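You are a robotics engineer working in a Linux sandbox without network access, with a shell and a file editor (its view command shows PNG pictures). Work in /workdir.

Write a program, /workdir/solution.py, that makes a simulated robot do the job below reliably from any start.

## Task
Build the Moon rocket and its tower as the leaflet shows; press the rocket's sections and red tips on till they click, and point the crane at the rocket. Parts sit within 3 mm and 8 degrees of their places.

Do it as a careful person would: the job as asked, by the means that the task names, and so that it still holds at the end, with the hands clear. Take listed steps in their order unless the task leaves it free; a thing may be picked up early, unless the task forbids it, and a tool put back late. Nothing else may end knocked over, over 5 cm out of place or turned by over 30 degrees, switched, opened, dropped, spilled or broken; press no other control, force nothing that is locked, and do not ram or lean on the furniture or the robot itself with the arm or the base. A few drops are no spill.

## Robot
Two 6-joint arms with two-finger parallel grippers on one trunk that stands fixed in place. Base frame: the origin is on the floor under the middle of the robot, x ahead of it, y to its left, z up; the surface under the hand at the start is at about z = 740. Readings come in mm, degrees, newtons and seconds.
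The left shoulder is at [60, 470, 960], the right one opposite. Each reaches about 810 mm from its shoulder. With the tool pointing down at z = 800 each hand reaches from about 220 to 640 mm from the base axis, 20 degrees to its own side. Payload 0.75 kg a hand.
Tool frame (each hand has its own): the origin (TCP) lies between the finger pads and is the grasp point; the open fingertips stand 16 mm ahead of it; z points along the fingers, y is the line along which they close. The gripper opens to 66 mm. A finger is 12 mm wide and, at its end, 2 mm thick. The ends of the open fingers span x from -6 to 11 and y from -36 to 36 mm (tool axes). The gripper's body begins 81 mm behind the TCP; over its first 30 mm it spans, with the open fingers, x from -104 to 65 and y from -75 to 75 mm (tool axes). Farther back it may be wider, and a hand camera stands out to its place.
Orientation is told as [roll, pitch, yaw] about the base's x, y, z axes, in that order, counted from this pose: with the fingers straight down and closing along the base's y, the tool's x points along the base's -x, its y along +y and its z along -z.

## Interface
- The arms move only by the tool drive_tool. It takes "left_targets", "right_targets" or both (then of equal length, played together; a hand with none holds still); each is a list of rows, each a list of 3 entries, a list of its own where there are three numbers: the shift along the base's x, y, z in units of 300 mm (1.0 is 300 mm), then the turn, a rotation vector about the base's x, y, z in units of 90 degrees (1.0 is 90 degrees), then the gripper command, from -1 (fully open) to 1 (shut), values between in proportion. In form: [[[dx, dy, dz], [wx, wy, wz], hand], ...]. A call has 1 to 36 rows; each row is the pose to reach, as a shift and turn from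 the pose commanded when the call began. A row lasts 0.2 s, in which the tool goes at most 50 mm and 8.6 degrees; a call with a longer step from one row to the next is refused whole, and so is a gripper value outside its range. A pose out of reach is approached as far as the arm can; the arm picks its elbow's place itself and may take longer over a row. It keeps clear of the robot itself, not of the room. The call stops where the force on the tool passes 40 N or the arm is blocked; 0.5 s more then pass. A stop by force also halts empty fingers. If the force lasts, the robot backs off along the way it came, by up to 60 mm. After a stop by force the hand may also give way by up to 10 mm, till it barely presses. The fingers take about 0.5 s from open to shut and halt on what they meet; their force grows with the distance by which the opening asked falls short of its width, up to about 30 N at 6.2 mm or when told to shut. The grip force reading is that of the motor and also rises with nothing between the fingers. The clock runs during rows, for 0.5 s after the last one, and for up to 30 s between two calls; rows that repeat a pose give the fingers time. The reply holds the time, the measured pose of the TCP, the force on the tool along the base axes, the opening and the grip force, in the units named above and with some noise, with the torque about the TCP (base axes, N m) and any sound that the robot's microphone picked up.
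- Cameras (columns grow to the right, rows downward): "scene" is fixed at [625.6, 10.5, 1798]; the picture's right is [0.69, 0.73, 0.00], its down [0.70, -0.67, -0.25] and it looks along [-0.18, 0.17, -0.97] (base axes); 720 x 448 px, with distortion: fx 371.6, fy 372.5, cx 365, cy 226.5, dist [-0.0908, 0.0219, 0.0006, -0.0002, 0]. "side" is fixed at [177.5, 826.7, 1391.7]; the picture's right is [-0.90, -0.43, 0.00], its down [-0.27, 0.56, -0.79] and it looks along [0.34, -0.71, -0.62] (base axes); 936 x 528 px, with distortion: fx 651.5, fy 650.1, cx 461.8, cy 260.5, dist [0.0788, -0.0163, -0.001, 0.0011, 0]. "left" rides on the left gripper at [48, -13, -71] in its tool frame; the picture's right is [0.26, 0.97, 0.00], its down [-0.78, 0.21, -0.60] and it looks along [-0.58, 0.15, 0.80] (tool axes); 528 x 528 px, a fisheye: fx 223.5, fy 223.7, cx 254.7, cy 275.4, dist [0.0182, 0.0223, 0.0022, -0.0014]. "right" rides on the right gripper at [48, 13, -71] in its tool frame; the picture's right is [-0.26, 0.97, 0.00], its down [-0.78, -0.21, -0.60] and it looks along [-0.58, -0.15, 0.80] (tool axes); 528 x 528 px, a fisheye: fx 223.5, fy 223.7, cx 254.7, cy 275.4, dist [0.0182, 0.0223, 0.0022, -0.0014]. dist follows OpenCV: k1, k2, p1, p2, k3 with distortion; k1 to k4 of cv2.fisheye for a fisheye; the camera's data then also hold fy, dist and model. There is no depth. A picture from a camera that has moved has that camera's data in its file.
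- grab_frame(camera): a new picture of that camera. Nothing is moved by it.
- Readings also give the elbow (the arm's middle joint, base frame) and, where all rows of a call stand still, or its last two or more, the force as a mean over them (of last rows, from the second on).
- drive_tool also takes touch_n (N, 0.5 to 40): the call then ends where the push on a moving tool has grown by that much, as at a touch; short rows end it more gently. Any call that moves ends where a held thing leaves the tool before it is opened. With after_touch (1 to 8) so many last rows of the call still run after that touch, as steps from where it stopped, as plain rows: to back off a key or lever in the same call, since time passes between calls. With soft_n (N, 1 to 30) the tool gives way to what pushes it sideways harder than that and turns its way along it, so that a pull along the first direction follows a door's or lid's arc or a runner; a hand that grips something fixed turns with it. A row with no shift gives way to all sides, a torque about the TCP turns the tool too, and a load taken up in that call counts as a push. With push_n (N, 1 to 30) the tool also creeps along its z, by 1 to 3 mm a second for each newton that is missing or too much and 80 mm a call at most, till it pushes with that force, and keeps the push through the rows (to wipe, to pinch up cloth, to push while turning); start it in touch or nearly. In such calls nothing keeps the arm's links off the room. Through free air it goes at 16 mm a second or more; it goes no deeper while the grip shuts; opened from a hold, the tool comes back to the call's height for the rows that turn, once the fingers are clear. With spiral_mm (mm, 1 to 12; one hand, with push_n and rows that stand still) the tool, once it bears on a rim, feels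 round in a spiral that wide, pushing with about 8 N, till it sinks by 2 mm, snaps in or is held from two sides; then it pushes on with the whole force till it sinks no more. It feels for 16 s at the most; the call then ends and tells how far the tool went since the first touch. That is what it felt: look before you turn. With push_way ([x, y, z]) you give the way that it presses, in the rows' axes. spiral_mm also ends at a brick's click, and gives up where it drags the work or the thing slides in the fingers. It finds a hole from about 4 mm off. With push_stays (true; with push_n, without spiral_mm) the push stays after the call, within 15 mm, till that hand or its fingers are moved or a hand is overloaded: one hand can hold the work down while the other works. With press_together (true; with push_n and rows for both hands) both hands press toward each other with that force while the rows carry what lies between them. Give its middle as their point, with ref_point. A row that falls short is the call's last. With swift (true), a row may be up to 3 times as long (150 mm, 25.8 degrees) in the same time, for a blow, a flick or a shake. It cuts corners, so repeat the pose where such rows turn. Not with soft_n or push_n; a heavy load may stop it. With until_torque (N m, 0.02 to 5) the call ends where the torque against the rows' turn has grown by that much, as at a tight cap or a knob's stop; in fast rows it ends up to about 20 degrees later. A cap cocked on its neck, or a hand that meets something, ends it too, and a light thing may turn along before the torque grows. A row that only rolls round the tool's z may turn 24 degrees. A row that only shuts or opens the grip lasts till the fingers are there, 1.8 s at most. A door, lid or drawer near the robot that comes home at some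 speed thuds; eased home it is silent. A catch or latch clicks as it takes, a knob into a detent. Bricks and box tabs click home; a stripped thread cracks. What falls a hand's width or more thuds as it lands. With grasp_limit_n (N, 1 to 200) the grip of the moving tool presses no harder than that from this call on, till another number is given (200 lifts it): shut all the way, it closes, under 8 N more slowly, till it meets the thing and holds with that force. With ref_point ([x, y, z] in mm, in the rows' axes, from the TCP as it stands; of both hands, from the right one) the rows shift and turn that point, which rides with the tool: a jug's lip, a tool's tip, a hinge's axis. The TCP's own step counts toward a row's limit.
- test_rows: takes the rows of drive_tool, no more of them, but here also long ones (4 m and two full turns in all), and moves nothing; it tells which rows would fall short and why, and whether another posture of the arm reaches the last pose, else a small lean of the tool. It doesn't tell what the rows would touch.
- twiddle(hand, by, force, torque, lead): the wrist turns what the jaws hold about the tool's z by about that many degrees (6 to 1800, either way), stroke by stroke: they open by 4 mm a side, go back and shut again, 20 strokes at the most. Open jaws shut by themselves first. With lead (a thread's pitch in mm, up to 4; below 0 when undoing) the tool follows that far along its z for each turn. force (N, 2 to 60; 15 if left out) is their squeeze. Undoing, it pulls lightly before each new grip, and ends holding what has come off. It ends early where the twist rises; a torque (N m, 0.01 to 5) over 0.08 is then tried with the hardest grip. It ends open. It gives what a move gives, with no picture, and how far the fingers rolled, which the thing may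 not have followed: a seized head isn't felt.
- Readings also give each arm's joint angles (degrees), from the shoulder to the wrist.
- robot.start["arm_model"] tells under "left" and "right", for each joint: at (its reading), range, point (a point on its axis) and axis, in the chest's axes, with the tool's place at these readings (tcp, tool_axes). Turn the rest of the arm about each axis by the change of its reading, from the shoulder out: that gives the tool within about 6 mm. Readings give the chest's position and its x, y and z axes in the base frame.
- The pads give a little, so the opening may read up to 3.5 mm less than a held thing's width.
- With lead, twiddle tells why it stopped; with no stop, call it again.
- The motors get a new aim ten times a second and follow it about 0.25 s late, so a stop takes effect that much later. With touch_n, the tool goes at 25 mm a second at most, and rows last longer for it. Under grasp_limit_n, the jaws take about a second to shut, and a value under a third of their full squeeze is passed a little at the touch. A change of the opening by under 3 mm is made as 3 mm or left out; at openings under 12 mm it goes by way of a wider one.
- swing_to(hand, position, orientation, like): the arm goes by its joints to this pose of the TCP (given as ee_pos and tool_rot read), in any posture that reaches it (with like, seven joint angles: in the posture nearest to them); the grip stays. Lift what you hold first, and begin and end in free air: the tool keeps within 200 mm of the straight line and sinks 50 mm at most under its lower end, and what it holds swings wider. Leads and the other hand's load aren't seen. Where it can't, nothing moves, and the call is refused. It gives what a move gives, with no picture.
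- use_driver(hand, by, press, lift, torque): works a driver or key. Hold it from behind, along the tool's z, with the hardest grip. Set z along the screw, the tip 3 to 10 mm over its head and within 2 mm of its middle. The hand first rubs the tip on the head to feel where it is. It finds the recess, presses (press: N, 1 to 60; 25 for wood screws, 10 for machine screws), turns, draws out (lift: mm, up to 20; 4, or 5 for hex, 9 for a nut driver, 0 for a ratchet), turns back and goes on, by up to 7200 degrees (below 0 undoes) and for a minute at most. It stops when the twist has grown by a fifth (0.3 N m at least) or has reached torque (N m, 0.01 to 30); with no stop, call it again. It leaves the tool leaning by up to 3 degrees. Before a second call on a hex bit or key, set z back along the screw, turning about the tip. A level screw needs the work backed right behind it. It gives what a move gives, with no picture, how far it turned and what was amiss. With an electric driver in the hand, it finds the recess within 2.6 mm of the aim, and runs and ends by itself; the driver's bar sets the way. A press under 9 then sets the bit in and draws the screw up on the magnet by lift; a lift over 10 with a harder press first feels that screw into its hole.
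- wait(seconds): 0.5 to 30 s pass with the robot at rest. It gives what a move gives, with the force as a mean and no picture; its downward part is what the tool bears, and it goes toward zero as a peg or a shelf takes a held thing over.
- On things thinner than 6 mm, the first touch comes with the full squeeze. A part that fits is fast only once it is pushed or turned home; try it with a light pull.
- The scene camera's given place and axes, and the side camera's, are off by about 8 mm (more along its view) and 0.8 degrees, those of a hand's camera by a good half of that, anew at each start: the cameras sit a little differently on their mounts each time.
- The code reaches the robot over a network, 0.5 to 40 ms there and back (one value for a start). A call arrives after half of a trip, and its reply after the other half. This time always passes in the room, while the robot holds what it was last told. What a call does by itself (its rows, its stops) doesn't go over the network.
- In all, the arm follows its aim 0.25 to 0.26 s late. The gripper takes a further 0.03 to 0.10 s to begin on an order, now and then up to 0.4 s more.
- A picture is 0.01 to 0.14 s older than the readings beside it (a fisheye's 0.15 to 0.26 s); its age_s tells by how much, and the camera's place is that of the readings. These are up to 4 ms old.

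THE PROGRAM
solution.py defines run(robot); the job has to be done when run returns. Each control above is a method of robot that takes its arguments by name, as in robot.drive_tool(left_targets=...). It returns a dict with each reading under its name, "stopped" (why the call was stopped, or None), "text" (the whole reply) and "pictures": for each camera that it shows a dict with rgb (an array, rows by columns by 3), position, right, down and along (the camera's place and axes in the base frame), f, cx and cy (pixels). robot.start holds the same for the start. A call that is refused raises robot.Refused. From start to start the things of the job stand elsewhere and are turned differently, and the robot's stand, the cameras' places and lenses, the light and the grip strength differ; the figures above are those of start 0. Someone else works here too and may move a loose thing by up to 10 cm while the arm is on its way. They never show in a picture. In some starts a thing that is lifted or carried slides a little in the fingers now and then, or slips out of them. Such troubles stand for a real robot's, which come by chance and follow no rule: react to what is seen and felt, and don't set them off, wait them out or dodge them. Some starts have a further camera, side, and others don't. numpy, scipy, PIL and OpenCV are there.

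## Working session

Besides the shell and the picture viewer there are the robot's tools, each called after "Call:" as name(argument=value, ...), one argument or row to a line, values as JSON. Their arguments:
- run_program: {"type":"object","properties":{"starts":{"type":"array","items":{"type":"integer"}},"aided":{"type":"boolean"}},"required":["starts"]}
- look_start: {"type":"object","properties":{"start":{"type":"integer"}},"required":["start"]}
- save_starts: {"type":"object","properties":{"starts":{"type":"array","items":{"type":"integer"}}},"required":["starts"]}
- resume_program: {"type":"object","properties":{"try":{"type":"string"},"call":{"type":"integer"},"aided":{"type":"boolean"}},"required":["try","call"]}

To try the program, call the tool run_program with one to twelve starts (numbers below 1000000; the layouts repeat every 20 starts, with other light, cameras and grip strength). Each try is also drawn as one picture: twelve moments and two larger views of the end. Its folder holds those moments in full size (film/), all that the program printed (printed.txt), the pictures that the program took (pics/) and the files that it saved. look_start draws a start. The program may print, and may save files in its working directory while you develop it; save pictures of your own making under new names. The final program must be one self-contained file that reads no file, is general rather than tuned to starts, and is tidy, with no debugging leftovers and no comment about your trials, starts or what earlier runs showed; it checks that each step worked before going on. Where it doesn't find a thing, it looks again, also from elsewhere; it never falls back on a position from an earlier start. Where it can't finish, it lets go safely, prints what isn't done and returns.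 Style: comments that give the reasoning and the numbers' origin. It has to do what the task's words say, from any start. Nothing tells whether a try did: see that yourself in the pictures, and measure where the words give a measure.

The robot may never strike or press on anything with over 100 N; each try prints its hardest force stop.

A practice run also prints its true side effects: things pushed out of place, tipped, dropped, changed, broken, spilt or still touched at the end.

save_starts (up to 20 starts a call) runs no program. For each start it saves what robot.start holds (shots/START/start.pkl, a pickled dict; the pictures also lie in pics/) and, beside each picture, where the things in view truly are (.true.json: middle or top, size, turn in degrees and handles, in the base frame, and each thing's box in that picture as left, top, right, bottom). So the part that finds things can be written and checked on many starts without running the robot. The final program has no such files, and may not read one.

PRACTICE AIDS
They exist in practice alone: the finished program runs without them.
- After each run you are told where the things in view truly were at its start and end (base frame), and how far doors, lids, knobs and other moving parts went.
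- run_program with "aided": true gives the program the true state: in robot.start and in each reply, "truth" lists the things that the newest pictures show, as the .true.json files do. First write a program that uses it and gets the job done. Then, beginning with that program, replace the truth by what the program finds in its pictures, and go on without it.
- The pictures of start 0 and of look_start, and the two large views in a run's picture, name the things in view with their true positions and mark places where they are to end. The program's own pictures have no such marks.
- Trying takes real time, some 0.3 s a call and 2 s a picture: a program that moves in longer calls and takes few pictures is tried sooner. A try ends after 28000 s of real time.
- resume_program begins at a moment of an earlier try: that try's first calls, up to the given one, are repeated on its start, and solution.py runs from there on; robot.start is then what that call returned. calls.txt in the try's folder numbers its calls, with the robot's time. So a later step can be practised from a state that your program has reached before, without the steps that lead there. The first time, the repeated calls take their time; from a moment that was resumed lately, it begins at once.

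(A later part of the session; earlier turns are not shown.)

```bash
cd /workdir && cat src/g_plan.py src/i_steps.py
```

```text
# ------------------------------------------------------------------ planning

GRIP_POINT = shift(2, 0, 6)  # the middle of the pads' ends, in the tool's frame
FINGER_GAP = 8.0  # between each open finger and the part: thrice the usual error of an approach
STRETCH = 0.983  # of the arm's length; the elbow is then bent by 21 degrees
ROUND = 15  # a round part is tried at headings this far apart


class Kind:
    """How the parts of one shape are handled.

    period is the turn that leaves the shape the same, width its size between the fingers,
    grips the points (x, z) for the middle of the pads, headings the ways that the hand may face; force is the grip (N).
    neck is the height of a shoulder that the fingertips can push on, and their opening there."""

    def __init__(self, name, period, width, grips, headings=(0,), force=24, neck=None):
        self.name, self.shape, self.period, self.width = name, SHAPES[name], period, width
        self.force, self.neck = force, neck
        self.opening = min(OPEN, width + 2 * FINGER_GAP)
        self.skin = self.shape.skin(6)
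        self.spins = np.array([turn("z", angle) for angle in range(0, 360, period)])
        tilts = [sign * tilt for tilt in (12, 24, 34, 43, 49, 54, 62, 75, 90, 105) for sign in (1, -1)] + [0]
        # The first grip is the surest, and an upright hand sees the pad best and presses straightest.
        options = [(0.2 * rank, grip, heading) for rank, grip in enumerate(grips) for heading in headings]
        options = list(itertools.product(options, tilts))
        self.holds = np.array([upright(x, 0, z, heading) @ turn("y", -tilt) @ TOOL_DOWN @ inverse(GRIP_POINT)
                               for (_, (x, z), heading), tilt in options])
        self.costs = np.array([cost + 0.4 * (tilt / 45) ** 2 for (cost, _, _), tilt in options])


KINDS = {kind.name: kind for kind in (
    Kind("tail", 90, 60.2, [(0, 23)], range(0, 90, ROUND)),
    Kind("fin", 360, 3.8, [(4, 25), (10, 22), (16, 18)], (0, 180), force=200),
    Kind("first", ROUND, 50.2, [(0, 60), (0, 70)], neck=(80.4, 27)),
    Kind("booster", ROUND, 26, [(0, 80), (0, 91)]),
    Kind("tip", ROUND, 26, [(0, 13)], force=19, neck=(23, 14)),  # a thin shell: the full squeeze of 30 N can shatter it
    Kind("ring", ROUND, 50.2, [(0, 14)], neck=(16.2, 27)),
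    Kind("second", ROUND, 50.2, [(0, 34)], neck=(56.6, 21)),
    Kind("third", ROUND, 35, [(0, 21)], neck=(39.6, 17)),
    Kind("capsule", ROUND, 25, [(0, 15)], neck=(27.3, 10)),
    Kind("escape", ROUND, 14.8, [(0, 14)], neck=(11.2, 9.5)),
    Kind("tower", 90, 26.4, [(0, 80), (0, 92)]),
    Kind("crane", 360, 26, [(0, 19), (-7, 20), (-13, 21), (-19, 21)], (0, 180)),
)}


class Outline:
    """An arm's hand and forearm as points, to measure how much room they have.

    Room is the distance from the nearest thing as a share of what is comfortable:
    5 mm for the fingers and what they carry, 15 mm for the rest, whose size is less well known."""

    LEAST = 0.4

    def __init__(self, arm):
        self.arm = arm
        y = -13 * arm.side
        self.body = Shape([box(*span, "hand") for span in (
            (-35, 25, -80, 80, -103, -72), (-30, 30, -20, 20, -135, -103),  # the fingers' rail, the motor
            (25, 63, y - 12, y + 12, -95, -75),  # the camera
            (-122, -77, -22, 22, -142, -92), (-77, -30, -22, 22, -142, -100),  # an unused camera, its bracket
            (-45, 25, -40, 40, -220, -135))]).skin(9)  # the wrist
        blade, knuckle = FINGERS[1]
        self.finger = np.vstack([blade.skin(4), knuckle.skin(8)])
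        self.forearm = Shape([box(0, arm.chain.fore, -30, 30, -30, 30, "hand")]).skin(20)

    def room(self, q, opening, bodies, load=np.zeros((0, 3)), between=None):
        """The room at the joint angles q. load are points that ride with the tool, between a body amid the fingers."""
        joints, axes, _ = self.arm.chain.frames(q + self.arm.error[:6])
        finger = self.finger + (0, opening / 2, 0)
        points = np.vstack([apply(self.arm.tool_at(q), np.vstack([finger, finger * (1, -1, 1), load, self.body])),
                            apply(pose(joints[2], np.c_[axes[3], axes[1], np.cross(axes[3], axes[1])]), self.forearm)])
        comfort = np.where(np.arange(len(points)) < 2 * len(finger) + len(load), 5.0, 15.0)
        room = ((points[:, 2] - TABLE_Z) / comfort).min()
        if between:
            room = min(room, between.distance(points[comfort > 5]).min() / 10)
        for body in bodies:
            local = apply(inverse(body.T), points)
            near = np.all((local > body.shape.low - 45) & (local < body.shape.high + 45), axis=1)
            if near.any():
                room = min(room, (body.shape.distance(local[near]) / comfort[near]).min())
        return room


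def strain(arm, tools):
    """How awkward tool poses are for an arm: 0 for an easy one, inf for one that it can't take."""
    q, stretch = arm.angles(tools), arm.chain.stretch(tools)
    # What lies just beyond a comfortable stretch is reached by leaning the hand; that lifts the upper arm too.
    q[..., 1] -= np.radians(300) * np.clip(stretch - STRETCH, 0, 0.012)
    spare = np.degrees(np.minimum(q - arm.chain.limits[:, 0], arm.chain.limits[:, 1] - q))
    roll, pitch, spin = np.moveaxis(np.degrees(q[..., 3:]), -1, 0)
    # A straight elbow or wrist is singular: small shifts of the tool then need large turns.
    cost = (np.maximum(stretch - 0.9, 0) / 0.065) ** 3 + (np.maximum(stretch - STRETCH, 0) / 0.005) ** 2 \
        + (np.maximum(32 - pitch, 0) / 12) ** 2 + 0.5 * (roll / 90) ** 2 + 0.3 * (spin / 150) ** 2
    possible = (stretch < 1.008) & (stretch > 0.4) & (pitch > 14) & np.all(spare > (5, 1.5, 2, 12, 5, 12), axis=-1)
    return np.where(possible, cost, np.inf)


def leaned(arm, tool, pivot):
    """The tool's pose, leaned about a point toward the shoulder if the arm would be too straight.

    3.5 degrees is what the play of a peg or slot takes while it is only just entered."""
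    wrist = arm.chain.wrist(tool)
    excess = norm(wrist) * (1 - STRETCH / arm.chain.stretch(tool))
    axis = np.cross(wrist, wrist + arm.chain.shoulder - pivot) * (1, 1, 0)
    angle = np.clip(excess * norm(wrist) / (norm(axis) + 1), 0, np.radians(3.5))
    return pose(pivot, rotation(unit(axis) * angle)) @ shift(*-pivot) @ tool


class Station:
    """A pose that a part may be put at or taken from, coming straight down by rise (mm)."""

    def __init__(self, T, rise, step=None):
        self.T, self.rise, self.step = T, rise, step


class Leg:
    """The first carry of a series: an arm takes a part in this hold and puts it at a station, on its way to a goal.

    At each end, spin is the turn of the part's shape that is meant, and rise the height at which the hand is free."""

    def __init__(self, planner, series):
        take, put = series[:2]
        _, arm, hold, _ = take
        self.arm, self.hold = planner.outlines[arm].arm, planner.kind.holds[hold]
        self.station, self.goal = planner.stations[put[0]], planner.stations[series[-1][0]]
        self.spin, self.end_spin = (planner.kind.spins[end[3]] for end in (take, put))
        self.rise, self.end_rise = (planner.rises[end[0], hold, end[3]] for end in (take, put))


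class Planner:
    """Finds the cheapest series of carries that brings a part to one of its goals.

    A part that no one hand can both take and fit is set down on the way and taken anew.
    Postures are priced all at once; the slow test for room is made only for those on the cheapest series."""

    LEG_COST = 4.0  # a further carry is about as risky as the most awkward posture

    def __init__(self, outlines, part, goals, rests, bodies, chance=0.0):
        """chance adds so much at random to the costs, lest a series that has failed be tried over and over."""
        self.outlines, self.kind = outlines, KINDS[part.name]
        self.bodies = [body for body in bodies if body is not part]
        self.stations = [Station(part.T, 0)] + goals + rests
        self.goals = np.arange(len(goals)) + 1
        kind, places = self.kind, np.array([station.T for station in self.stations])
        self.tools = places[:, None, None] @ kind.spins @ kind.holds[:, None]  # station, hold, spin
        # The hand has to get high enough for the fingertips to clear the part, or for the part to clear its peg.
        tops = np.array([apply(T, kind.skin)[:, 2].max() for T in places])
        self.rises = np.maximum(tops[:, None, None] + 22 - self.tools[..., 2, 3],
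                                np.array([station.rise for station in self.stations])[:, None, None])
        raised = self.tools.copy()
        raised[..., 2, 3] += self.rises
        self.costs = np.stack([np.maximum(strain(outline.arm, self.tools), strain(outline.arm, raised))
                               for outline in outlines], 1) + kind.costs[:, None] / 2  # station, arm, hold, spin
        self.costs += chance * np.random.default_rng().random(self.costs.shape[:3])[..., None]
        for k, outline in enumerate(outlines):
            corners = outline.body[ConvexHull(outline.body).vertices]
            self.costs[:, k][(self.tools[..., 2, :3] @ corners.T).min(-1) + self.tools[..., 2, 3] < TABLE_Z + 6] = np.inf
        self.tested = np.zeros(self.costs.shape, bool)
        self.least = self.costs.min(-1)

    def test(self, index):
        station, arm, hold, spin = index
        outline, tool = self.outlines[arm], self.tools[station, hold, spin]
        part, room = Body(self.kind.name, self.kind.shape, self.stations[station].T), 1.0
        # The test begins 3 mm up, since the fingertips are meant to come close to what a low part stands on.
        for height in np.linspace(3, self.rises[station, hold, spin], 3):
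            q = outline.arm.angles(leaned(outline.arm, shift(0, 0, height) @ tool, part.T[:3, 3] + (0, 0, height)))
            room = min(room, outline.room(q, self.kind.opening, self.bodies, between=part))
            if room < outline.LEAST:
                break
        self.costs[index] += 8 * (1 - room) ** 2 if room >= outline.LEAST else np.inf
        self.tested[index] = True
        self.least[index[:3]] = self.costs[index[:3]].min()

    def cheapest(self):
        """The cost and the takes and puts (station, arm, hold, spin) of the cheapest series of up to three carries."""
        least = self.least.reshape(len(self.stations), -1)
        reached, trail, best = np.r_[0, np.full(len(least) - 1, np.inf)], [], (np.inf, [])
        for _ in range(3):
            taken = reached[:, None] + least
            put = taken.min(0) + least + self.LEG_COST
            trail.insert(0, (taken.argmin(0), put.argmin(1)))
            reached = put.min(1)
            station = self.goals[reached[self.goals].argmin()]
            if reached[station] < best[0]:
                best = reached[station], []
                for came_from, carried_by in trail:
                    way = np.unravel_index(carried_by[station], self.least.shape[1:])
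                    ends = came_from[carried_by[station]], station
                    best[1][:0] = [(end, *way, self.costs[(end, *way)].argmin()) for end in ends]
                    station = ends[0]
            reached[self.goals] = np.inf
        return best

    def plan(self):
        """What the cheapest series with room enough costs beyond one easy carry, and its first carry (or None)."""
        for _ in range(3000):
            cost, series = self.cheapest()
            untested = [index for index in series if not self.tested[index]]
            if not series:
                break
            if not untested:
                return cost - self.LEG_COST, Leg(self, series)
            for index in untested:
                self.test(index)
        return np.inf, None


def floor_under(landmarks, spots):
    """The height of the flat surface under spots (x, y), and how far each is from the nearest edge of one."""
    height, margin = np.full(len(spots), TABLE_Z), np.full(len(spots), np.inf)
    for body in landmarks:
        floor = body.shape.solids[0].corners.max(0)
        beyond = (abs((spots - body.T[:2, 3]) @ body.T[:2, :2]) - floor[:2]).max(1)
        height[beyond < 0] += floor[2]
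        margin = np.minimum(margin, abs(beyond))
    return height, margin


def lattice(low, high, spacing):
    return np.stack(np.meshgrid(*(np.arange(a, b, spacing) for a, b in zip(low, high))), -1).reshape(-1, 2)


def resting_places(landmarks, things, kind, lying=None):
    """Free, flat spots between and on the landmarks, where a part can be stood, or be laid as it lies at a pose."""
    attitudes = [turn("z", yaw) for yaw in range(0, kind.period, 30)]
    foot, wide = norm(kind.skin[kind.skin[:, 2] < 1, :2]).max(), kind.shape.radius_xy
    if lying is not None:
        centred = pose(axes=lying[:3, :3]) @ shift(*-kind.shape.middle)
        attitudes += [upright(0, 0, -apply(centred, kind.skin)[:, 2].min(), yaw) @ centred for yaw in range(0, 360, 45)]
        foot = wide = max(wide, kind.shape.radius)
    outline = ConvexHull(np.vstack([apply(body.T, body.shape.solids[0].corners)[:, :2] for body in landmarks]))
    grid = lattice(outline.min_bound, outline.max_bound, 12)
    grid = grid[(grid @ outline.equations[:, :2].T + outline.equations[:, 2]).max(1) < -foot]
    height, margin = floor_under(landmarks, grid)
    spots, flat = np.c_[grid, height], margin > foot + 10
    for body in things:
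        solids = [solid for solid in body.shape.solids if solid.corners[:, 2].max() > PAD_TOP + 1] \
            if body in landmarks else body.shape.solids
        for solid, height in itertools.product(solids, (3, 10)):
            flat &= solid.distance(apply(inverse(body.T), spots + (0, 0, height))) > wide + 14
    chosen = []
    for spot in spots[flat]:
        if all(norm(spot - other) > 30 for other in chosen):
            chosen.append(spot)
    return [Station(shift(*spot) @ attitude, 15) for spot in chosen for attitude in attitudes]


def next_carry(outlines, landmarks, bodies, loose, goals, chance=0.0):
    """The cost of the best way to any of these goals, its first carry (None if there is no way) and its part."""
    kind, plans = KINDS[goals[0].step.name], []
    for part in (part for part in loose if part.name == kind.name):
        free = [goal for goal in goals if all(other is part or norm((other.T - goal.T)[:3, 3]) > 25 for other in loose)]
        rests = resting_places(landmarks, [body for body in bodies if body is not part], kind, part.T if lies(part) else None)
        plans.append((*(Planner(outlines, part, free, rests, bodies, chance).plan() if free else (np.inf, None)), part))
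    # A part that lies has the fewest ways to a place, so it gets first choice.
    return min(plans, key=lambda plan: (plan[1] is None, not lies(plan[2]), plan[0]))


def route(outline, goal, bodies):
    """Joint angles that take the hand and its load up, across and down to a pose, or None.

    The way is as low as there is room for; where going over things won't do, it leads round them."""
    arm = outline.arm
    load = apply(arm.held.local, KINDS[arm.held.name].skin) if arm.held else np.zeros((0, 3))
    bodies = [body for body in bodies if not body.rides(arm)]

    def room(path):
        return min(outline.room(q, max(arm.width, arm.opening), bodies, load) for q in path)

    def raised(T, z):
        """T at another height, drawn in toward the shoulder where the arm would get too straight."""
        high = shift(0, 0, z - T[2, 3]) @ T
        wrist, longest = arm.chain.wrist(high), max(0.97 * (arm.chain.upper + arm.chain.fore), norm(arm.chain.wrist(T)))
        inward = max(norm(wrist[:2]) - np.sqrt(max(longest ** 2 - wrist[2] ** 2, 1)), 0)
        return shift(*-inward * unit(wrist[:2])) @ high

    ends, options = (arm.T, goal), [(0.3, None)]
    way = unit(goal[:2, 3] - arm.T[:2, 3])
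    for aside, extra in itertools.product((0, 130, -130, 240, -240), (0, 20, 45, 75, 110, 150, 200, 260, 320)):
        tops = [raised(T, max(arm.T[2, 3], goal[2, 3]) + extra) for T in ends]
        up, down = arm.line(arm.T, tops[0], 20), arm.line(tops[1], goal, 20)
        corners = [up[-1], arm.feasible(arm.angles(tops[1]))]
        if aside:
            middle = shift(-aside * way[1], aside * way[0]) @ arm.tool_at(np.mean(corners, 0))
            if strain(arm, middle) > 6:
                continue
            corners.insert(1, arm.angles(middle))
        # The arm trails its command, so it would cut the corners if their rows weren't repeated.
        across = [q for start, end in zip(corners, corners[1:]) for q in [start] + arm.sweep(start, end)]
        fine = across + [(a + b) / 2 for a, b in zip(across, across[1:])]
        # Fast travel wants more than twice the room of slow work; the ways up and down begin where it is tight.
        options.append((min(room(fine) / 2.4, room(up[1:] + down[:-1] + across[:1]) / 0.8), up + across + across[-1:] + down))
        if options[-1][0] >= 1 or (aside and max(margin for margin, _ in options) > 0.6):
            break
    return max(options, key=lambda option: option[0])[1]
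# ------------------------------------------------------------------ the leaflet

class Step:
    """One part's place: its pose on the part of an earlier step (base; None is the pad).

    entry is the height above that place at which the part first meets its peg or slot,
    and aside how far along the base's x it must keep from that place on its way down."""

    def __init__(self, title, name, base, local, entry, clicks=False, aside=0.0):
        self.title, self.name, self.base, self.local = title, name, base, local
        self.entry, self.clicks, self.aside = entry, clicks, aside
        self.part, self.fast = None, False  # what is in this place, and whether it has clicked

    def ground(self, pad):
        return self.base.part if self.base else pad

    def station(self, pad):
        return Station(self.ground(pad).T @ self.local, self.entry + 8, self)


def leaflet_steps():
    """The leaflet's steps in its order; the steps within one inner list may come in any order."""
    tail = Step("tail section", "tail", None, upright(ROCKET_X, 0, PAD_TOP, 45), 9.9)
    fins = [Step("fin", "fin", tail, turn("z", yaw) @ shift(FIN_RADIUS), 34.2) for yaw in (0, 90, 180, 270)]
    first = Step("first stage", "first", tail, shift(z=34.2), 8.9, True)
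    # A booster stands only 1.4 mm from the tail, and would land on its rim if it came straight down.
    boosters = [Step("booster", "booster", None, shift(ROCKET_X + side * BOOSTER_OFFSET, 0, PAD_TOP), 11.9, aside=side * 7)
                for side in (-1, 1)]
    tips = [Step("red tip", "tip", booster, shift(z=99.1), 7.8, True) for booster in boosters]
    ring = Step("black ring", "ring", first, shift(z=80.4), 8.9, True)
    second = Step("second stage", "second", ring, shift(z=16.2), 9.0, True)
    third = Step("third stage", "third", second, shift(z=56.6), 8.8, True)
    capsule = Step("capsule", "capsule", third, shift(z=39.6), 7.8, True)
    escape = Step("escape tower", "escape", capsule, shift(z=27.3), 6.6, True)
    lower = Step("lower tower section", "tower", None, shift(TOWER_X, 0, PAD_TOP), 11.9)
    upper = Step("upper tower section", "tower", lower, shift(z=100.2), 11.8)
    crane = Step("crane", "crane", upper, shift(z=100.2), 11.8)  # its jib is along the pad's x, toward the rocket
    return [[tail], fins, [first], boosters, tips, [ring], [second], [third], [capsule], [escape], [lower], [upper], [crane]]


def rehearse(outlines, pad, trays, loose, obstacles):
    """What each step would cost with the pad at some place, worked out on copies of the parts; 20 stands for no way."""
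    loose = [Body(part.name, part.shape, part.T) for part in loose]
    bodies, costs = [pad, *trays, *loose, *obstacles], []
    for group in leaflet_steps():
        while goals := [step.station(pad) for step in group if step.part is None]:
            cost, leg, part = next_carry(outlines, [pad, *trays], bodies, loose, goals)
            goal = leg.goal if leg else goals[0]
            goal.step.part, part.T = part, goal.T
            loose.remove(part)
            costs.append(min(cost, 20))
    return np.array(costs)
```

```bash
cd /workdir && cat src/d_vision.py src/h_find.py
```

```text
# ------------------------------------------------------------------ pictures

class Picture(Frame):
    """A picture with its lens. T is the camera's pose (right, down, along), as read at first."""

    def __init__(self, data):
        self.data = data
        self.rgb = np.asarray(data["rgb"], np.float32)
        u, _, v = np.linalg.svd(np.c_[data["right"], data["down"], data["along"]])
        self.read = pose(data["position"], u @ v)
        super().__init__(self.read)
        self.focal = float(data["f"])
        self.fisheye = data.get("model") == "fisheye"
        self.fingers = []

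    def freeze(self):
        """Leaves a hand's picture where it was taken, and the fingers in it too."""
        self.attach(None)
        for finger in self.fingers:
            finger.attach(self)

    def project(self, points):
        T = self.T
        x, y, z = np.moveaxis((points - T[:3, 3]) @ T[:3, :3], -1, 0)
        k = self.data.get("dist", np.zeros(5))
        if self.fisheye:
            r = np.hypot(x, y) + 1e-9
            angle = np.minimum(np.arctan2(r, z), 1.5)
            a2 = angle * angle
            scale = angle * (1 + a2 * (k[0] + a2 * (k[1] + a2 * (k[2] + a2 * k[3])))) / r
            x, y = x * scale, y * scale
        else:
            x, y = x / np.maximum(z, 1), y / np.maximum(z, 1)
            r2 = np.minimum(x * x + y * y, 2)
            scale = 1 + r2 * (k[0] + r2 * (k[1] + r2 * k[4]))
            x, y = (x * scale + 2 * k[2] * x * y + k[3] * (r2 + 2 * x * x),
                    y * scale + 2 * k[3] * x * y + k[2] * (r2 + 2 * y * y))
        return np.stack([self.focal * x + self.data["cx"], self.data.get("fy", self.focal) * y + self.data["cy"]], -1)

    def rays(self, pixels):
        """The directions that pixels look along, in the base frame."""
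        lens = np.array([[self.focal, 0, self.data["cx"]], [0, self.data.get("fy", self.focal), self.data["cy"]], [0, 0, 1]])
        undistort = cv2.fisheye.undistortPoints if self.fisheye else cv2.undistortPoints
        flat = undistort(pixels.reshape(-1, 1, 2).astype(float), lens, np.array(self.data.get("dist", np.zeros(5)), float))
        return unit(np.c_[flat[:, 0], np.ones(len(flat))]) @ self.T[:3, :3].T

    def shows(self, pixels, margin=6):
        rows, columns = self.rgb.shape[:2]
        inside = np.all((pixels > margin) & (pixels < (columns - margin, rows - margin)), axis=-1)
        if self.fisheye:  # the lens's image circle is as wide as the picture
            inside &= norm(pixels - (self.data["cx"], self.data["cy"])) < columns / 2 - margin
        return inside

    def sample(self, pixels, image=None):
        """Colours at pixels given as an array of rows x columns x 2."""
        image = self.rgb if image is None else image
        return cv2.remap(image, pixels.astype(np.float32), None, cv2.INTER_LINEAR, borderMode=cv2.BORDER_REPLICATE)


class Edges:
    """The edges of some bodies that a picture should show, one sample every few pixels."""

    FIELDS = "owner group kind local tangent contrast slack weight".split()

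    def __init__(self, picture, bodies, wanted, spacing=3.0):
        self.picture, self.bodies = picture, bodies + picture.fingers
        eye = picture.T[:3, 3]
        runs = []
        for body in wanted:
            local_eye = apply(inverse(body.T), eye)
            lines = [(*edge, STEP) for solid in body.shape.solids for edge in solid.edges(local_eye)]
            runs += [(self.bodies.index(body), *line) for line in lines + body.shape.lines]
        sizes = [len(run[1]) for run in runs]
        self.owner, self.kind = (np.repeat([run[k] for run in runs], sizes) for k in (0, 3))
        self.local, self.tangent = (np.vstack([run[k] for run in runs]) for k in (1, 2))
        self.group = np.repeat(np.arange(len(runs)), sizes)
        self.contrast, self.slack, self.weight = np.zeros((sum(sizes), 3)), np.ones((sum(sizes), 2)), np.ones(sum(sizes))
        self.place()
        strides = np.r_[0, np.minimum(norm(np.diff(self.pixels, axis=0)), spacing)]
        self.keep(picture.shows(self.pixels) & (np.diff(np.cumsum(strides) // spacing, prepend=-1) > 0))
        self.judge()

    def keep(self, mask):
        for field in self.FIELDS:
            setattr(self, field, getattr(self, field)[mask])
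        self.place()

    def place(self):
        """Projects the samples. 'across' is how far (px) an edge moves for each mm that it is shifted."""
        poses = np.array([body.T for body in self.bodies])[self.owner]
        self.points = np.einsum("nij,nj->ni", poses[:, :3, :3], self.local) + poses[:, :3, 3]
        tangent = np.einsum("nij,nj->ni", poses[:, :3, :3], self.tangent)
        self.sight = self.points - self.picture.T[:3, 3]
        self.side = unit(np.cross(self.sight, tangent))
        self.pixels, ahead, beside = self.picture.project(self.points + 0.1 * np.stack([0 * tangent, tangent, self.side]))
        self.along = unit(ahead - self.pixels)
        self.normal = self.along[:, ::-1] * (-1, 1)
        rate = 10 * ((beside - self.pixels) * self.normal).sum(1)
        self.normal *= np.sign(rate)[:, None]
        self.across = self.side * abs(rate)[:, None]
        self.doubt = np.array([body.shape.doubt for body in self.bodies])[self.owner] * abs(rate)

    def judge(self):
        """Casts rays 0.3 and 2.2 px to both sides: drops hidden samples, and distrusts crowded ones."""
        offsets = np.array([-2.2, -0.3, 0.3, 2.2])[:, None, None] / self.picture.focal
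        rays = unit(unit(self.sight) + offsets * self.side).reshape(-1, 3)
        found = cast(self.bodies, self.picture.T[:3, 3], rays)
        far_a, a, b, far_b = zip(*(np.split(field, 4) for field in found))
        distance = norm(self.sight)
        own = [(hit[1] == self.owner) & (abs(hit[0] - distance) < 2 + 0.03 * distance) for hit in (a, b)]
        free = np.minimum(a[0], b[0]) > 0.97 * distance - 2
        # Light comes from above, so tops are brighter than walls.
        shade = [PAINT_LOG[hit[3]] + np.log(0.65 + 0.35 * np.maximum(hit[2][:, 2:], 0)) for hit in (a, b)]
        self.contrast = shade[1] - shade[0]
        self.slack = np.c_[0.3 * np.maximum(PAINT_SLACK[a[3]], PAINT_SLACK[b[3]]) + 0.45 * abs(self.contrast.mean(1)),
                           np.hypot(HUE_SLACK[a[3]], HUE_SLACK[b[3]])]
        rounded = np.array([body.shape.rounded for body in self.bodies] + [False])

        def alike(p, q):
            smooth = ((p[2] * q[2]).sum(1) > 0.85) & (abs(p[0] - q[0]) < 0.08 * p[0])
            return (p[1] == q[1]) & (p[3] == q[3]) & (smooth | rounded[p[1]])

        self.weight = np.where(alike(a, far_a) & alike(b, far_b), 1.0, 0.15)
        faint = (self.kind == DARK_LINE) & (norm(self.across) < 1.15)  # thinner than half a pixel
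        self.keep((own[0] | own[1]) & free & ~faint & (alike(a, b) == (self.kind != STEP)))

    def rates(self, free):
        """How far (px) each sample moves for a unit step of each column of the spreads of the free things."""
        rates = 0
        for thing, sigma in free.items():
            sign = np.array([body.rides(thing) - self.picture.rides(thing) for body in self.bodies])[self.owner]
            rates = rates + np.c_[self.across, np.cross(self.points - thing.T[:3, 3], self.across)] @ sigma * sign[:, None]
        return rates

    def precision(self):
        """Each sample scatters by 0.3 px, and all along one edge may share a bias of 0.15 px and the model's error."""
        return self.weight / (0.3 ** 2 + (0.15 ** 2 + self.doubt ** 2) * np.bincount(self.group, self.weight)[self.group])

    def search(self, reach):
        """Finds what could be each edge within reach (px): offsets and likelihoods, samples x candidates."""
        offsets = np.arange(-2 * int(reach) - 10, 2 * int(reach) + 11) / 2
        line = self.pixels[:, None] + offsets[:, None] * self.normal[:, None]
        colour = np.mean([self.picture.sample(line + k * self.along[:, None]) for k in (-1, 0, 1)], axis=0)
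        level = gaussian_filter1d(colour.mean(2), 4, axis=1) + 25
        response = norm(gaussian_filter1d(colour, 1.4, axis=1, order=1)) / level / 0.035
        for kind, channel, width, faint in ((DARK_LINE, (0.33, 0.33, 0.33), 2.2, 0.0012),
                                            (YELLOW_LINE, (-0.5, -0.5, 1), 3.6, 0.0015)):
            rows = self.kind == kind
            ridge = gaussian_filter1d(colour[rows] @ channel, width, axis=1, order=2, truncate=6)
            response[rows] = np.maximum(ridge, 0) / level[rows] / faint
        before, here, after = response[:, 7:-9], response[:, 8:-8], response[:, 9:-7]
        peak = (here > before) & (here >= after)
        likely = np.where(peak, here ** 2 / (here ** 2 + 1), 0)
        # The change of colour across a true edge is about what the two paints give.
        logs = np.log(colour + 6)
        miss = logs[:, 12:-4] - logs[:, 4:-12] - self.contrast[:, None]
        bright = miss.mean(2)
        cost = (bright / self.slack[:, :1]) ** 2 + (norm(miss - bright[..., None]) / self.slack[:, 1:]) ** 2
        likely *= np.where(self.kind[:, None] == STEP, 0.08 + 0.92 * np.exp(-cost / 2), 1)
        where = offsets[8:-8] + 0.25 * (after - before) / np.maximum(2 * here - before - after, 1e-9) * peak
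        best = np.argsort(-likely, axis=1)[:, :2 + int(reach) // 3]
        return np.take_along_axis(where, best, 1), np.take_along_axis(likely, best, 1)


def agreement(found, moved, blur):
    """Shares of the candidates, and each sample's support, once the model's edges have moved so far (px)."""
    where, likely = found
    share = likely * np.exp(-0.5 * ((where - moved[..., None]) / np.reshape(blur, (-1, 1))) ** 2)
    return share, share.sum(-1)


def settle(found, rates, weight, prior, start, blurs):
    """Least squares with soft matches, from coarse to fine. Returns the steps, their information, a score."""
    x = start
    for blur in blurs:
        share, support = agreement(found, rates @ x, blur)
        aim = (share * found[0]).sum(1) / (support + 1e-9)
        w = weight * support / (support + 0.15) * np.minimum(1, 1.7 * blurs[-1] / blur)
        information = rates.T @ (rates * w[:, None]) + np.eye(len(x))
        x = np.linalg.solve(information, rates.T @ (w * aim) - prior)
    support = agreement(found, rates @ x, blurs[-1])[1]
    return x, information, (weight * np.log1p(support / 0.15)).sum() * 0.5 - 0.5 * ((x + prior) ** 2).sum()


class Fit:
    """Moves things until the edges of the wanted bodies lie on those in some pictures.

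    free maps each thing that may move (a body, a hand, the camera) to the spread of its pose;
    what rides on it moves along. The spreads in linked share their columns, which come first."""

    def __init__(self, pictures, bodies, wanted, free, linked=None, reach=(6, 3), guesses=0):
        linked = linked or {}
        ends = np.cumsum([max([0] + [sigma.shape[1] for sigma in linked.values()])]
                         + [sigma.shape[1] for sigma in free.values()])
        self.free = {thing: np.zeros((6, ends[-1])) for thing in [*linked, *free]}
        for thing, sigma in linked.items():
            self.free[thing][:, :ends[0]] = sigma
        for (thing, sigma), first, last in zip(free.items(), ends, ends[1:]):
            self.free[thing][:, first:last] = sigma
        self.before = {thing: thing.local for thing in self.free}
        self.x, self.information, self.support = np.zeros(ends[-1]), np.eye(ends[-1]), None
        for number, pixels in enumerate(reach):
            self.edges = [Edges(picture, bodies, wanted, spacing=3.0 if pixels < 8 else 5.0) for picture in pictures if wanted]
            self.edges = [edges for edges in self.edges if len(edges.owner)]
            if not self.edges:
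                break
            found = np.concatenate([edges.search(pixels) for edges in self.edges], axis=1)
            rates = np.vstack([edges.rates(self.free) for edges in self.edges])
            weight = np.concatenate([edges.precision() for edges in self.edges])
            doubt = np.concatenate([edges.doubt for edges in self.edges])
            guessing = guesses and number == 0
            widest = max(1.5, pixels / 6) if guessing else pixels / 2
            blurs = np.hypot(np.r_[np.geomspace(widest, 0.7, 6 + int(pixels) // 2), 0.7, 0.7][:, None], 0.7 * doubt)
            # Where all is about right as it is, a wide blur may only lure the fit away to other edges.
            results = [settle(found, rates, weight, self.x, 0 * self.x, blurs[first:]) for first in (0, -4)]
            # All is guessed at once, then the free things alone, whose few edges count for little beside the others'.
            for kept in sorted({0, ends[0]} - {ends[-1]}) if guessing else ():
                trials = np.random.default_rng(0).normal(size=(guesses, len(self.x))) * np.linspace(0, 1.3, guesses)[:, None]
                trials[:, :kept] = max(results, key=lambda result: result[2])[0][:kept]
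                some = slice(None, None, 1 + len(weight) // 250)
                support = agreement(found[:, some], trials @ rates[some].T, widest)[1]
                results += [settle(found, rates, weight, self.x, start, blurs)
                            for start in trials[np.argsort(-np.log1p(support / 0.15) @ weight[some])[:5]]]
            step, self.information, _ = max(results, key=lambda result: result[2])
            self.support = agreement(found, rates @ step, blurs[-1])[1]
            self.x = self.x + step
            for thing, sigma in self.free.items():
                thing.T = nudge(thing.T, sigma @ step)

    def undo(self):
        for thing, local in self.before.items():
            thing.local = local

    def seen(self, *bodies):
        """The share of these bodies' expected edges that the pictures bear out, and their number.

        Thin lines don't count: from afar they are too faint, and a grid also fits when it is a square off."""
        weight = np.concatenate([[]] + [edges.weight * (edges.kind != DARK_LINE)
                                        * np.array([body in bodies for body in edges.bodies])[edges.owner] for edges in self.edges])
        return (weight @ (self.support > 0.15) / weight.sum(), weight.sum()) if weight.any() else (0.0, 0.0)
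# ------------------------------------------------------------------ finding things

HUE_PLANE = np.array([(1, -1, 0) / np.sqrt(2), (1, 1, -2) / np.sqrt(6)]).T  # the two directions across grey


class Evidence:
    """For every other pixel of a picture: how much better each paint explains it than the known things do."""

    def __init__(self, picture, grounds, others, former=()):
        """grounds are what things stand on, and former such grounds as have been moved a little."""
        self.picture, self.eye = picture, picture.T[:3, 3]
        colour = cv2.resize(picture.rgb, None, fx=0.5, fy=0.5, interpolation=cv2.INTER_AREA)
        self.size = colour.shape[:2]
        pixels = lattice((0.5, 0.5), picture.rgb.shape[1::-1], 2)
        self.rays = picture.rays(pixels)
        self.depth, index, _, self.paint = cast(grounds, self.eye, self.rays)
        self.paint[index < 0] = PAINT["wood"]
        # The hand is modelled only roughly, so a wide border round it is left out.
        hand = (cast(picture.fingers, self.eye, self.rays)[1] >= 0).reshape(self.size).astype(np.uint8)
        self.valid = picture.shows(pixels) & (cv2.dilate(hand, np.ones((9, 9))).ravel() == 0)
        logs = np.log(colour.reshape(-1, 3) + 6)
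        spots = self.eye + self.depth[:, None] * self.rays
        near = self.valid & (cast(former, self.eye, self.rays)[1] < 0) & np.all((spots[:, :2] > WORK_AREA[0]) & (spots[:, :2] < WORK_AREA[1]), axis=1)
        self.likelihood = self.judge(logs - self.colour_cast((logs - PAINT_LOG[self.paint])[near]), colour.mean(2).ravel())
        self.explain(others)

    @staticmethod
    def colour_cast(misses):
        """The commonest difference between the ground's colours and the usual ones: the camera's tint and exposure."""
        tint = np.median(misses, 0) if len(misses) else np.zeros(3)
        for _ in range(6):
            weight = np.exp(-(norm((misses - tint) @ HUE_PLANE) / 0.1) ** 2 - ((misses - tint).mean(1) / 0.5) ** 2)
            tint = tint + weight @ (misses - tint) / (weight.sum() + 1)
        return tint

    def judge(self, logs, level):
        """Each paint's log likelihood. Its hue may be bleached, or tinted by the ground; shade darkens it at little cost."""
        hue, ground = logs @ HUE_PLANE, PAINT_LOG[self.paint] @ HUE_PLANE
        found = []
        for paint, slack in zip(PAINT_LOG, PAINT_SLACK):
            own, tint = 0.2 * np.sqrt(slack) * paint @ HUE_PLANE, 0.12 * slack * ground
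            x, y = (hue - paint @ HUE_PLANE - tint * (slack > 1.3)).T
            noise = (0.04 + 2 / (level + 6)) ** 2
            a, b, c = (own[i] * own[j] + tint[:, i] * tint[:, j] + noise * (i == j) for i, j in ((0, 0), (0, 1), (1, 1)))
            brighter = (logs - paint).mean(1)
            found.append(-0.5 * ((c * x * x - 2 * b * x * y + a * y * y) / (a * c - b * b) + np.log(a * c - b * b)
                                 + (brighter / np.where(brighter > 0, 0.25 * slack, 0.6)) ** 2))
        return np.array(found, np.float32)

    def explain(self, bodies):
        """Takes more things as known."""
        depth, index, _, paint = cast(bodies, self.eye, self.rays)
        front = (index >= 0) & (depth < self.depth)
        self.depth[front], self.paint[front] = depth[front], paint[front]
        known = self.likelihood[self.paint, np.arange(len(self.paint))]
        # What neither paint explains says nothing for either of them, hence the floor.
        self.gain = np.clip(np.maximum(self.likelihood, -1) - np.maximum(known, -1), -3, 3) / 3
        self.valid &= self.paint != PAINT["unknown"]

    def weigh(self, points, paints, normals=None):
        """The gains at points, and the pixels that a square millimetre there covers (none where it is hidden)."""
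        sight = self.eye - points
        distance = norm(sight)
        column, row = np.moveaxis(np.clip(self.picture.project(points) / 2, 0, np.array(self.size[::-1]) - 1).astype(int), -1, 0)
        at = row * self.size[1] + column
        facing = 1 if normals is None else np.maximum((sight * normals).sum(-1), 0) / distance
        return self.gain[paints, at], facing * (self.picture.focal / distance) ** 2 * (distance < self.depth[at] + 12) * self.valid[at]


class Finder:
    """Looks for things of one shape: first by their colours at every pose, then by their edges at the best few."""

    def __init__(self, name, shape, headings, period=None):
        self.name, self.shape, self.random = name, shape, np.random.default_rng(0)
        # Lines drawn at random meet a surface evenly, so their entry points are a fair sample of it.
        body, hits = Body(name, shape, shift(z=TABLE_Z + 40 * shape.radius) @ shift(*-shape.middle)), []
        for way in unit(self.random.normal(size=(80, 3))):
            eye = apply(body.T, shape.middle) + 20 * shape.radius * way
            across = unit(np.cross(way, self.random.normal(size=(30, 3)))) * np.sqrt(self.random.random((30, 1)))
            rays = unit(across / 20 - way)
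            depth, index, normal, paint = cast([body], eye, rays)
            hits += list(np.c_[apply(inverse(body.T), eye + depth[:, None] * rays), normal, paint][index >= 0])
        hits = self.random.permutation(hits)[:400]
        self.points, self.normals, self.paints = hits[:, :3], hits[:, 3:6], hits[:, 6].astype(int)
        grid = self.random.uniform(shape.low, shape.high, (4000, 3))
        self.centre = grid[shape.distance(grid) < 0].mean(0)
        self.headings, self.rests = headings, list(self.toppled(period)) if period else []

    def toppled(self, period):
        """The other ways to rest on a floor: those where tipping by 10 degrees either way would lift the centre."""
        corners = np.vstack([solid.corners for solid in self.shape.solids]) - self.centre
        for axis in "yx" if period == 360 else "y":
            angles = np.arange(0, 360, 2)
            heights = np.array([-apply(turn(axis, angle), corners)[:, 2].min() for angle in angles])
            lowest = np.min([np.roll(heights, k) for k in range(-5, 6)], axis=0)
            for angle, height in zip(angles[heights == lowest], heights[heights == lowest]):
                if 0 < angle < (360 if period == 360 else 181) and (axis, angle) != ("x", 180):
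                    yield shift(z=height) @ turn(axis, angle) @ shift(*-self.centre)

    def weigh(self, views, poses, count=None):
        """Gains and weights: view x pose x surface point."""
        axes = np.swapaxes(poses[:, :3, :3], 1, 2)
        points, normals = self.points[:count] @ axes + poses[:, None, :3, 3], self.normals[:count] @ axes
        return np.swapaxes([view.weigh(points, self.paints[:count], normals) for view in views], 0, 1)

    def scores(self, views, poses, count=None):
        return np.concatenate([self.weigh(views, poses[first:first + 2000], count).prod(0).sum(0).mean(1)
                               for first in range(0, len(poses), 2000)])

    def candidates(self, views, spots, rests, headings):
        """Scores and poses for a centre over any of the spots (x, y, floor): a few turns at each of the best places."""
        poses, paints = [], np.flatnonzero(np.bincount(self.paints) > len(self.paints) / 8)
        for rest in rests:
            weighed = [view.weigh(spots + (0, 0, apply(rest, self.centre)[2]), paints[:, None]) for view in views]
            promise = sum(gain.max(0) * weight for gain, weight in weighed)
            turned = np.array([turn("z", angle) @ rest for angle in headings])
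            poses += [shift(*spot) @ turned for spot in spots[np.argsort(-promise)[:800 // len(rests)]]]
        poses = np.concatenate(poses)
        poses, found = poses[np.argsort(-self.scores(views, poses, 50))], []
        for _ in range(3):
            centres = poses[:, :2, :3] @ self.centre + poses[:, :2, 3]
            here = norm(centres - centres[:1]) < 0.8 * self.shape.radius
            rivals, poses = poses[here][:400], poses[~here]
            rivals = rivals[np.argsort(-self.scores(views, rivals))] if len(rivals) else rivals
            for _ in range(4):
                if len(rivals):
                    found.append(self.polish(views, rivals[0]))
                    cos = ((rivals[:, :3, :3] * rivals[0, :3, :3]).sum((1, 2)) - 1) / 2
                    rivals = rivals[cos < np.cos(np.radians(20))]
        return found

    def polish(self, views, T):
        for size in 0.1 * self.shape.radius * np.array([1, 0.5, 0.25]):
            middle = shift(*apply(T, self.centre))
            steps = self.random.normal(size=(40, 3)) * (size, size, 40 * size / self.shape.radius) * (np.arange(40) > 0)[:, None]
            poses = np.array([middle @ upright(x, y, 0, yaw) @ inverse(middle) @ T for x, y, yaw in steps])
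            scores = self.scores(views, poses)
            T = poses[scores.argmax()]
        return scores.max(), T

    def verify(self, views, T, others):
        """Fits a candidate to the four clearest views of it; returns it, and the share of its edges borne out."""
        body, clearness = Body(self.name, self.shape, T), self.weigh(views, T[None])[1].sum((1, 2))
        share, count = Fit([views[k].picture for k in np.argsort(clearness)[-4:]], others + [body], [body],
                           {body: resting_spread(body, 0.05 * self.shape.radius + 1.5)}, None, (9, 4, 3), 300).seen(body)
        return body, share * count / (count + 10)

    def find(self, views, spots, others):
        """The likeliest thing (or None), and the share of its edges borne out."""
        best, top = (0.0, None, 0.0), 1e-9
        # Most things stand, so that is tried first and gets the benefit of the doubt.
        for rests, headings, bonus in (([shift(*-self.centre[:2])], self.headings, 0.08), (self.rests, range(0, 360, ROUND), 0)):
            found = self.candidates(views, spots, rests, headings) if rests and best[2] < 0.8 else []
            for score, T in sorted(found, key=lambda candidate: -candidate[0]):
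                top = max(top, score) if best[1] is None else top
                # The merit counts the colours' evidence and the edges'; a true thing shows 90 % of its edges at most.
                merit = bonus + 0.5 * np.log(max(score / top, 0.01))
                if merit + 0.9 > best[0]:
                    body, share = self.verify(views, T, others)
                    best = max(best, (merit + share, body, share), key=lambda result: result[0])
        return best[1:]


def resting_spread(part, doubt):
    """How a part that rests on something flat may be off: in place and heading, and a little in lean if it lies."""
    middle = part.T @ shift(*part.shape.middle)
    lean = 1.5 * doubt if lies(part) else 0
    free = spread_about(shift(*middle[:3, 3]), part.T, doubt, doubt, 0.1 * lean, lean, lean, doubt * min(80 / part.shape.radius, 2.5))
    if part.name == "fin" and not lean:  # its holder lets it lean by some 10 degrees either way
        free = np.c_[free, spread_about(part.T, part.T, 0, 0, 0, 2 * doubt)]
    return free
```

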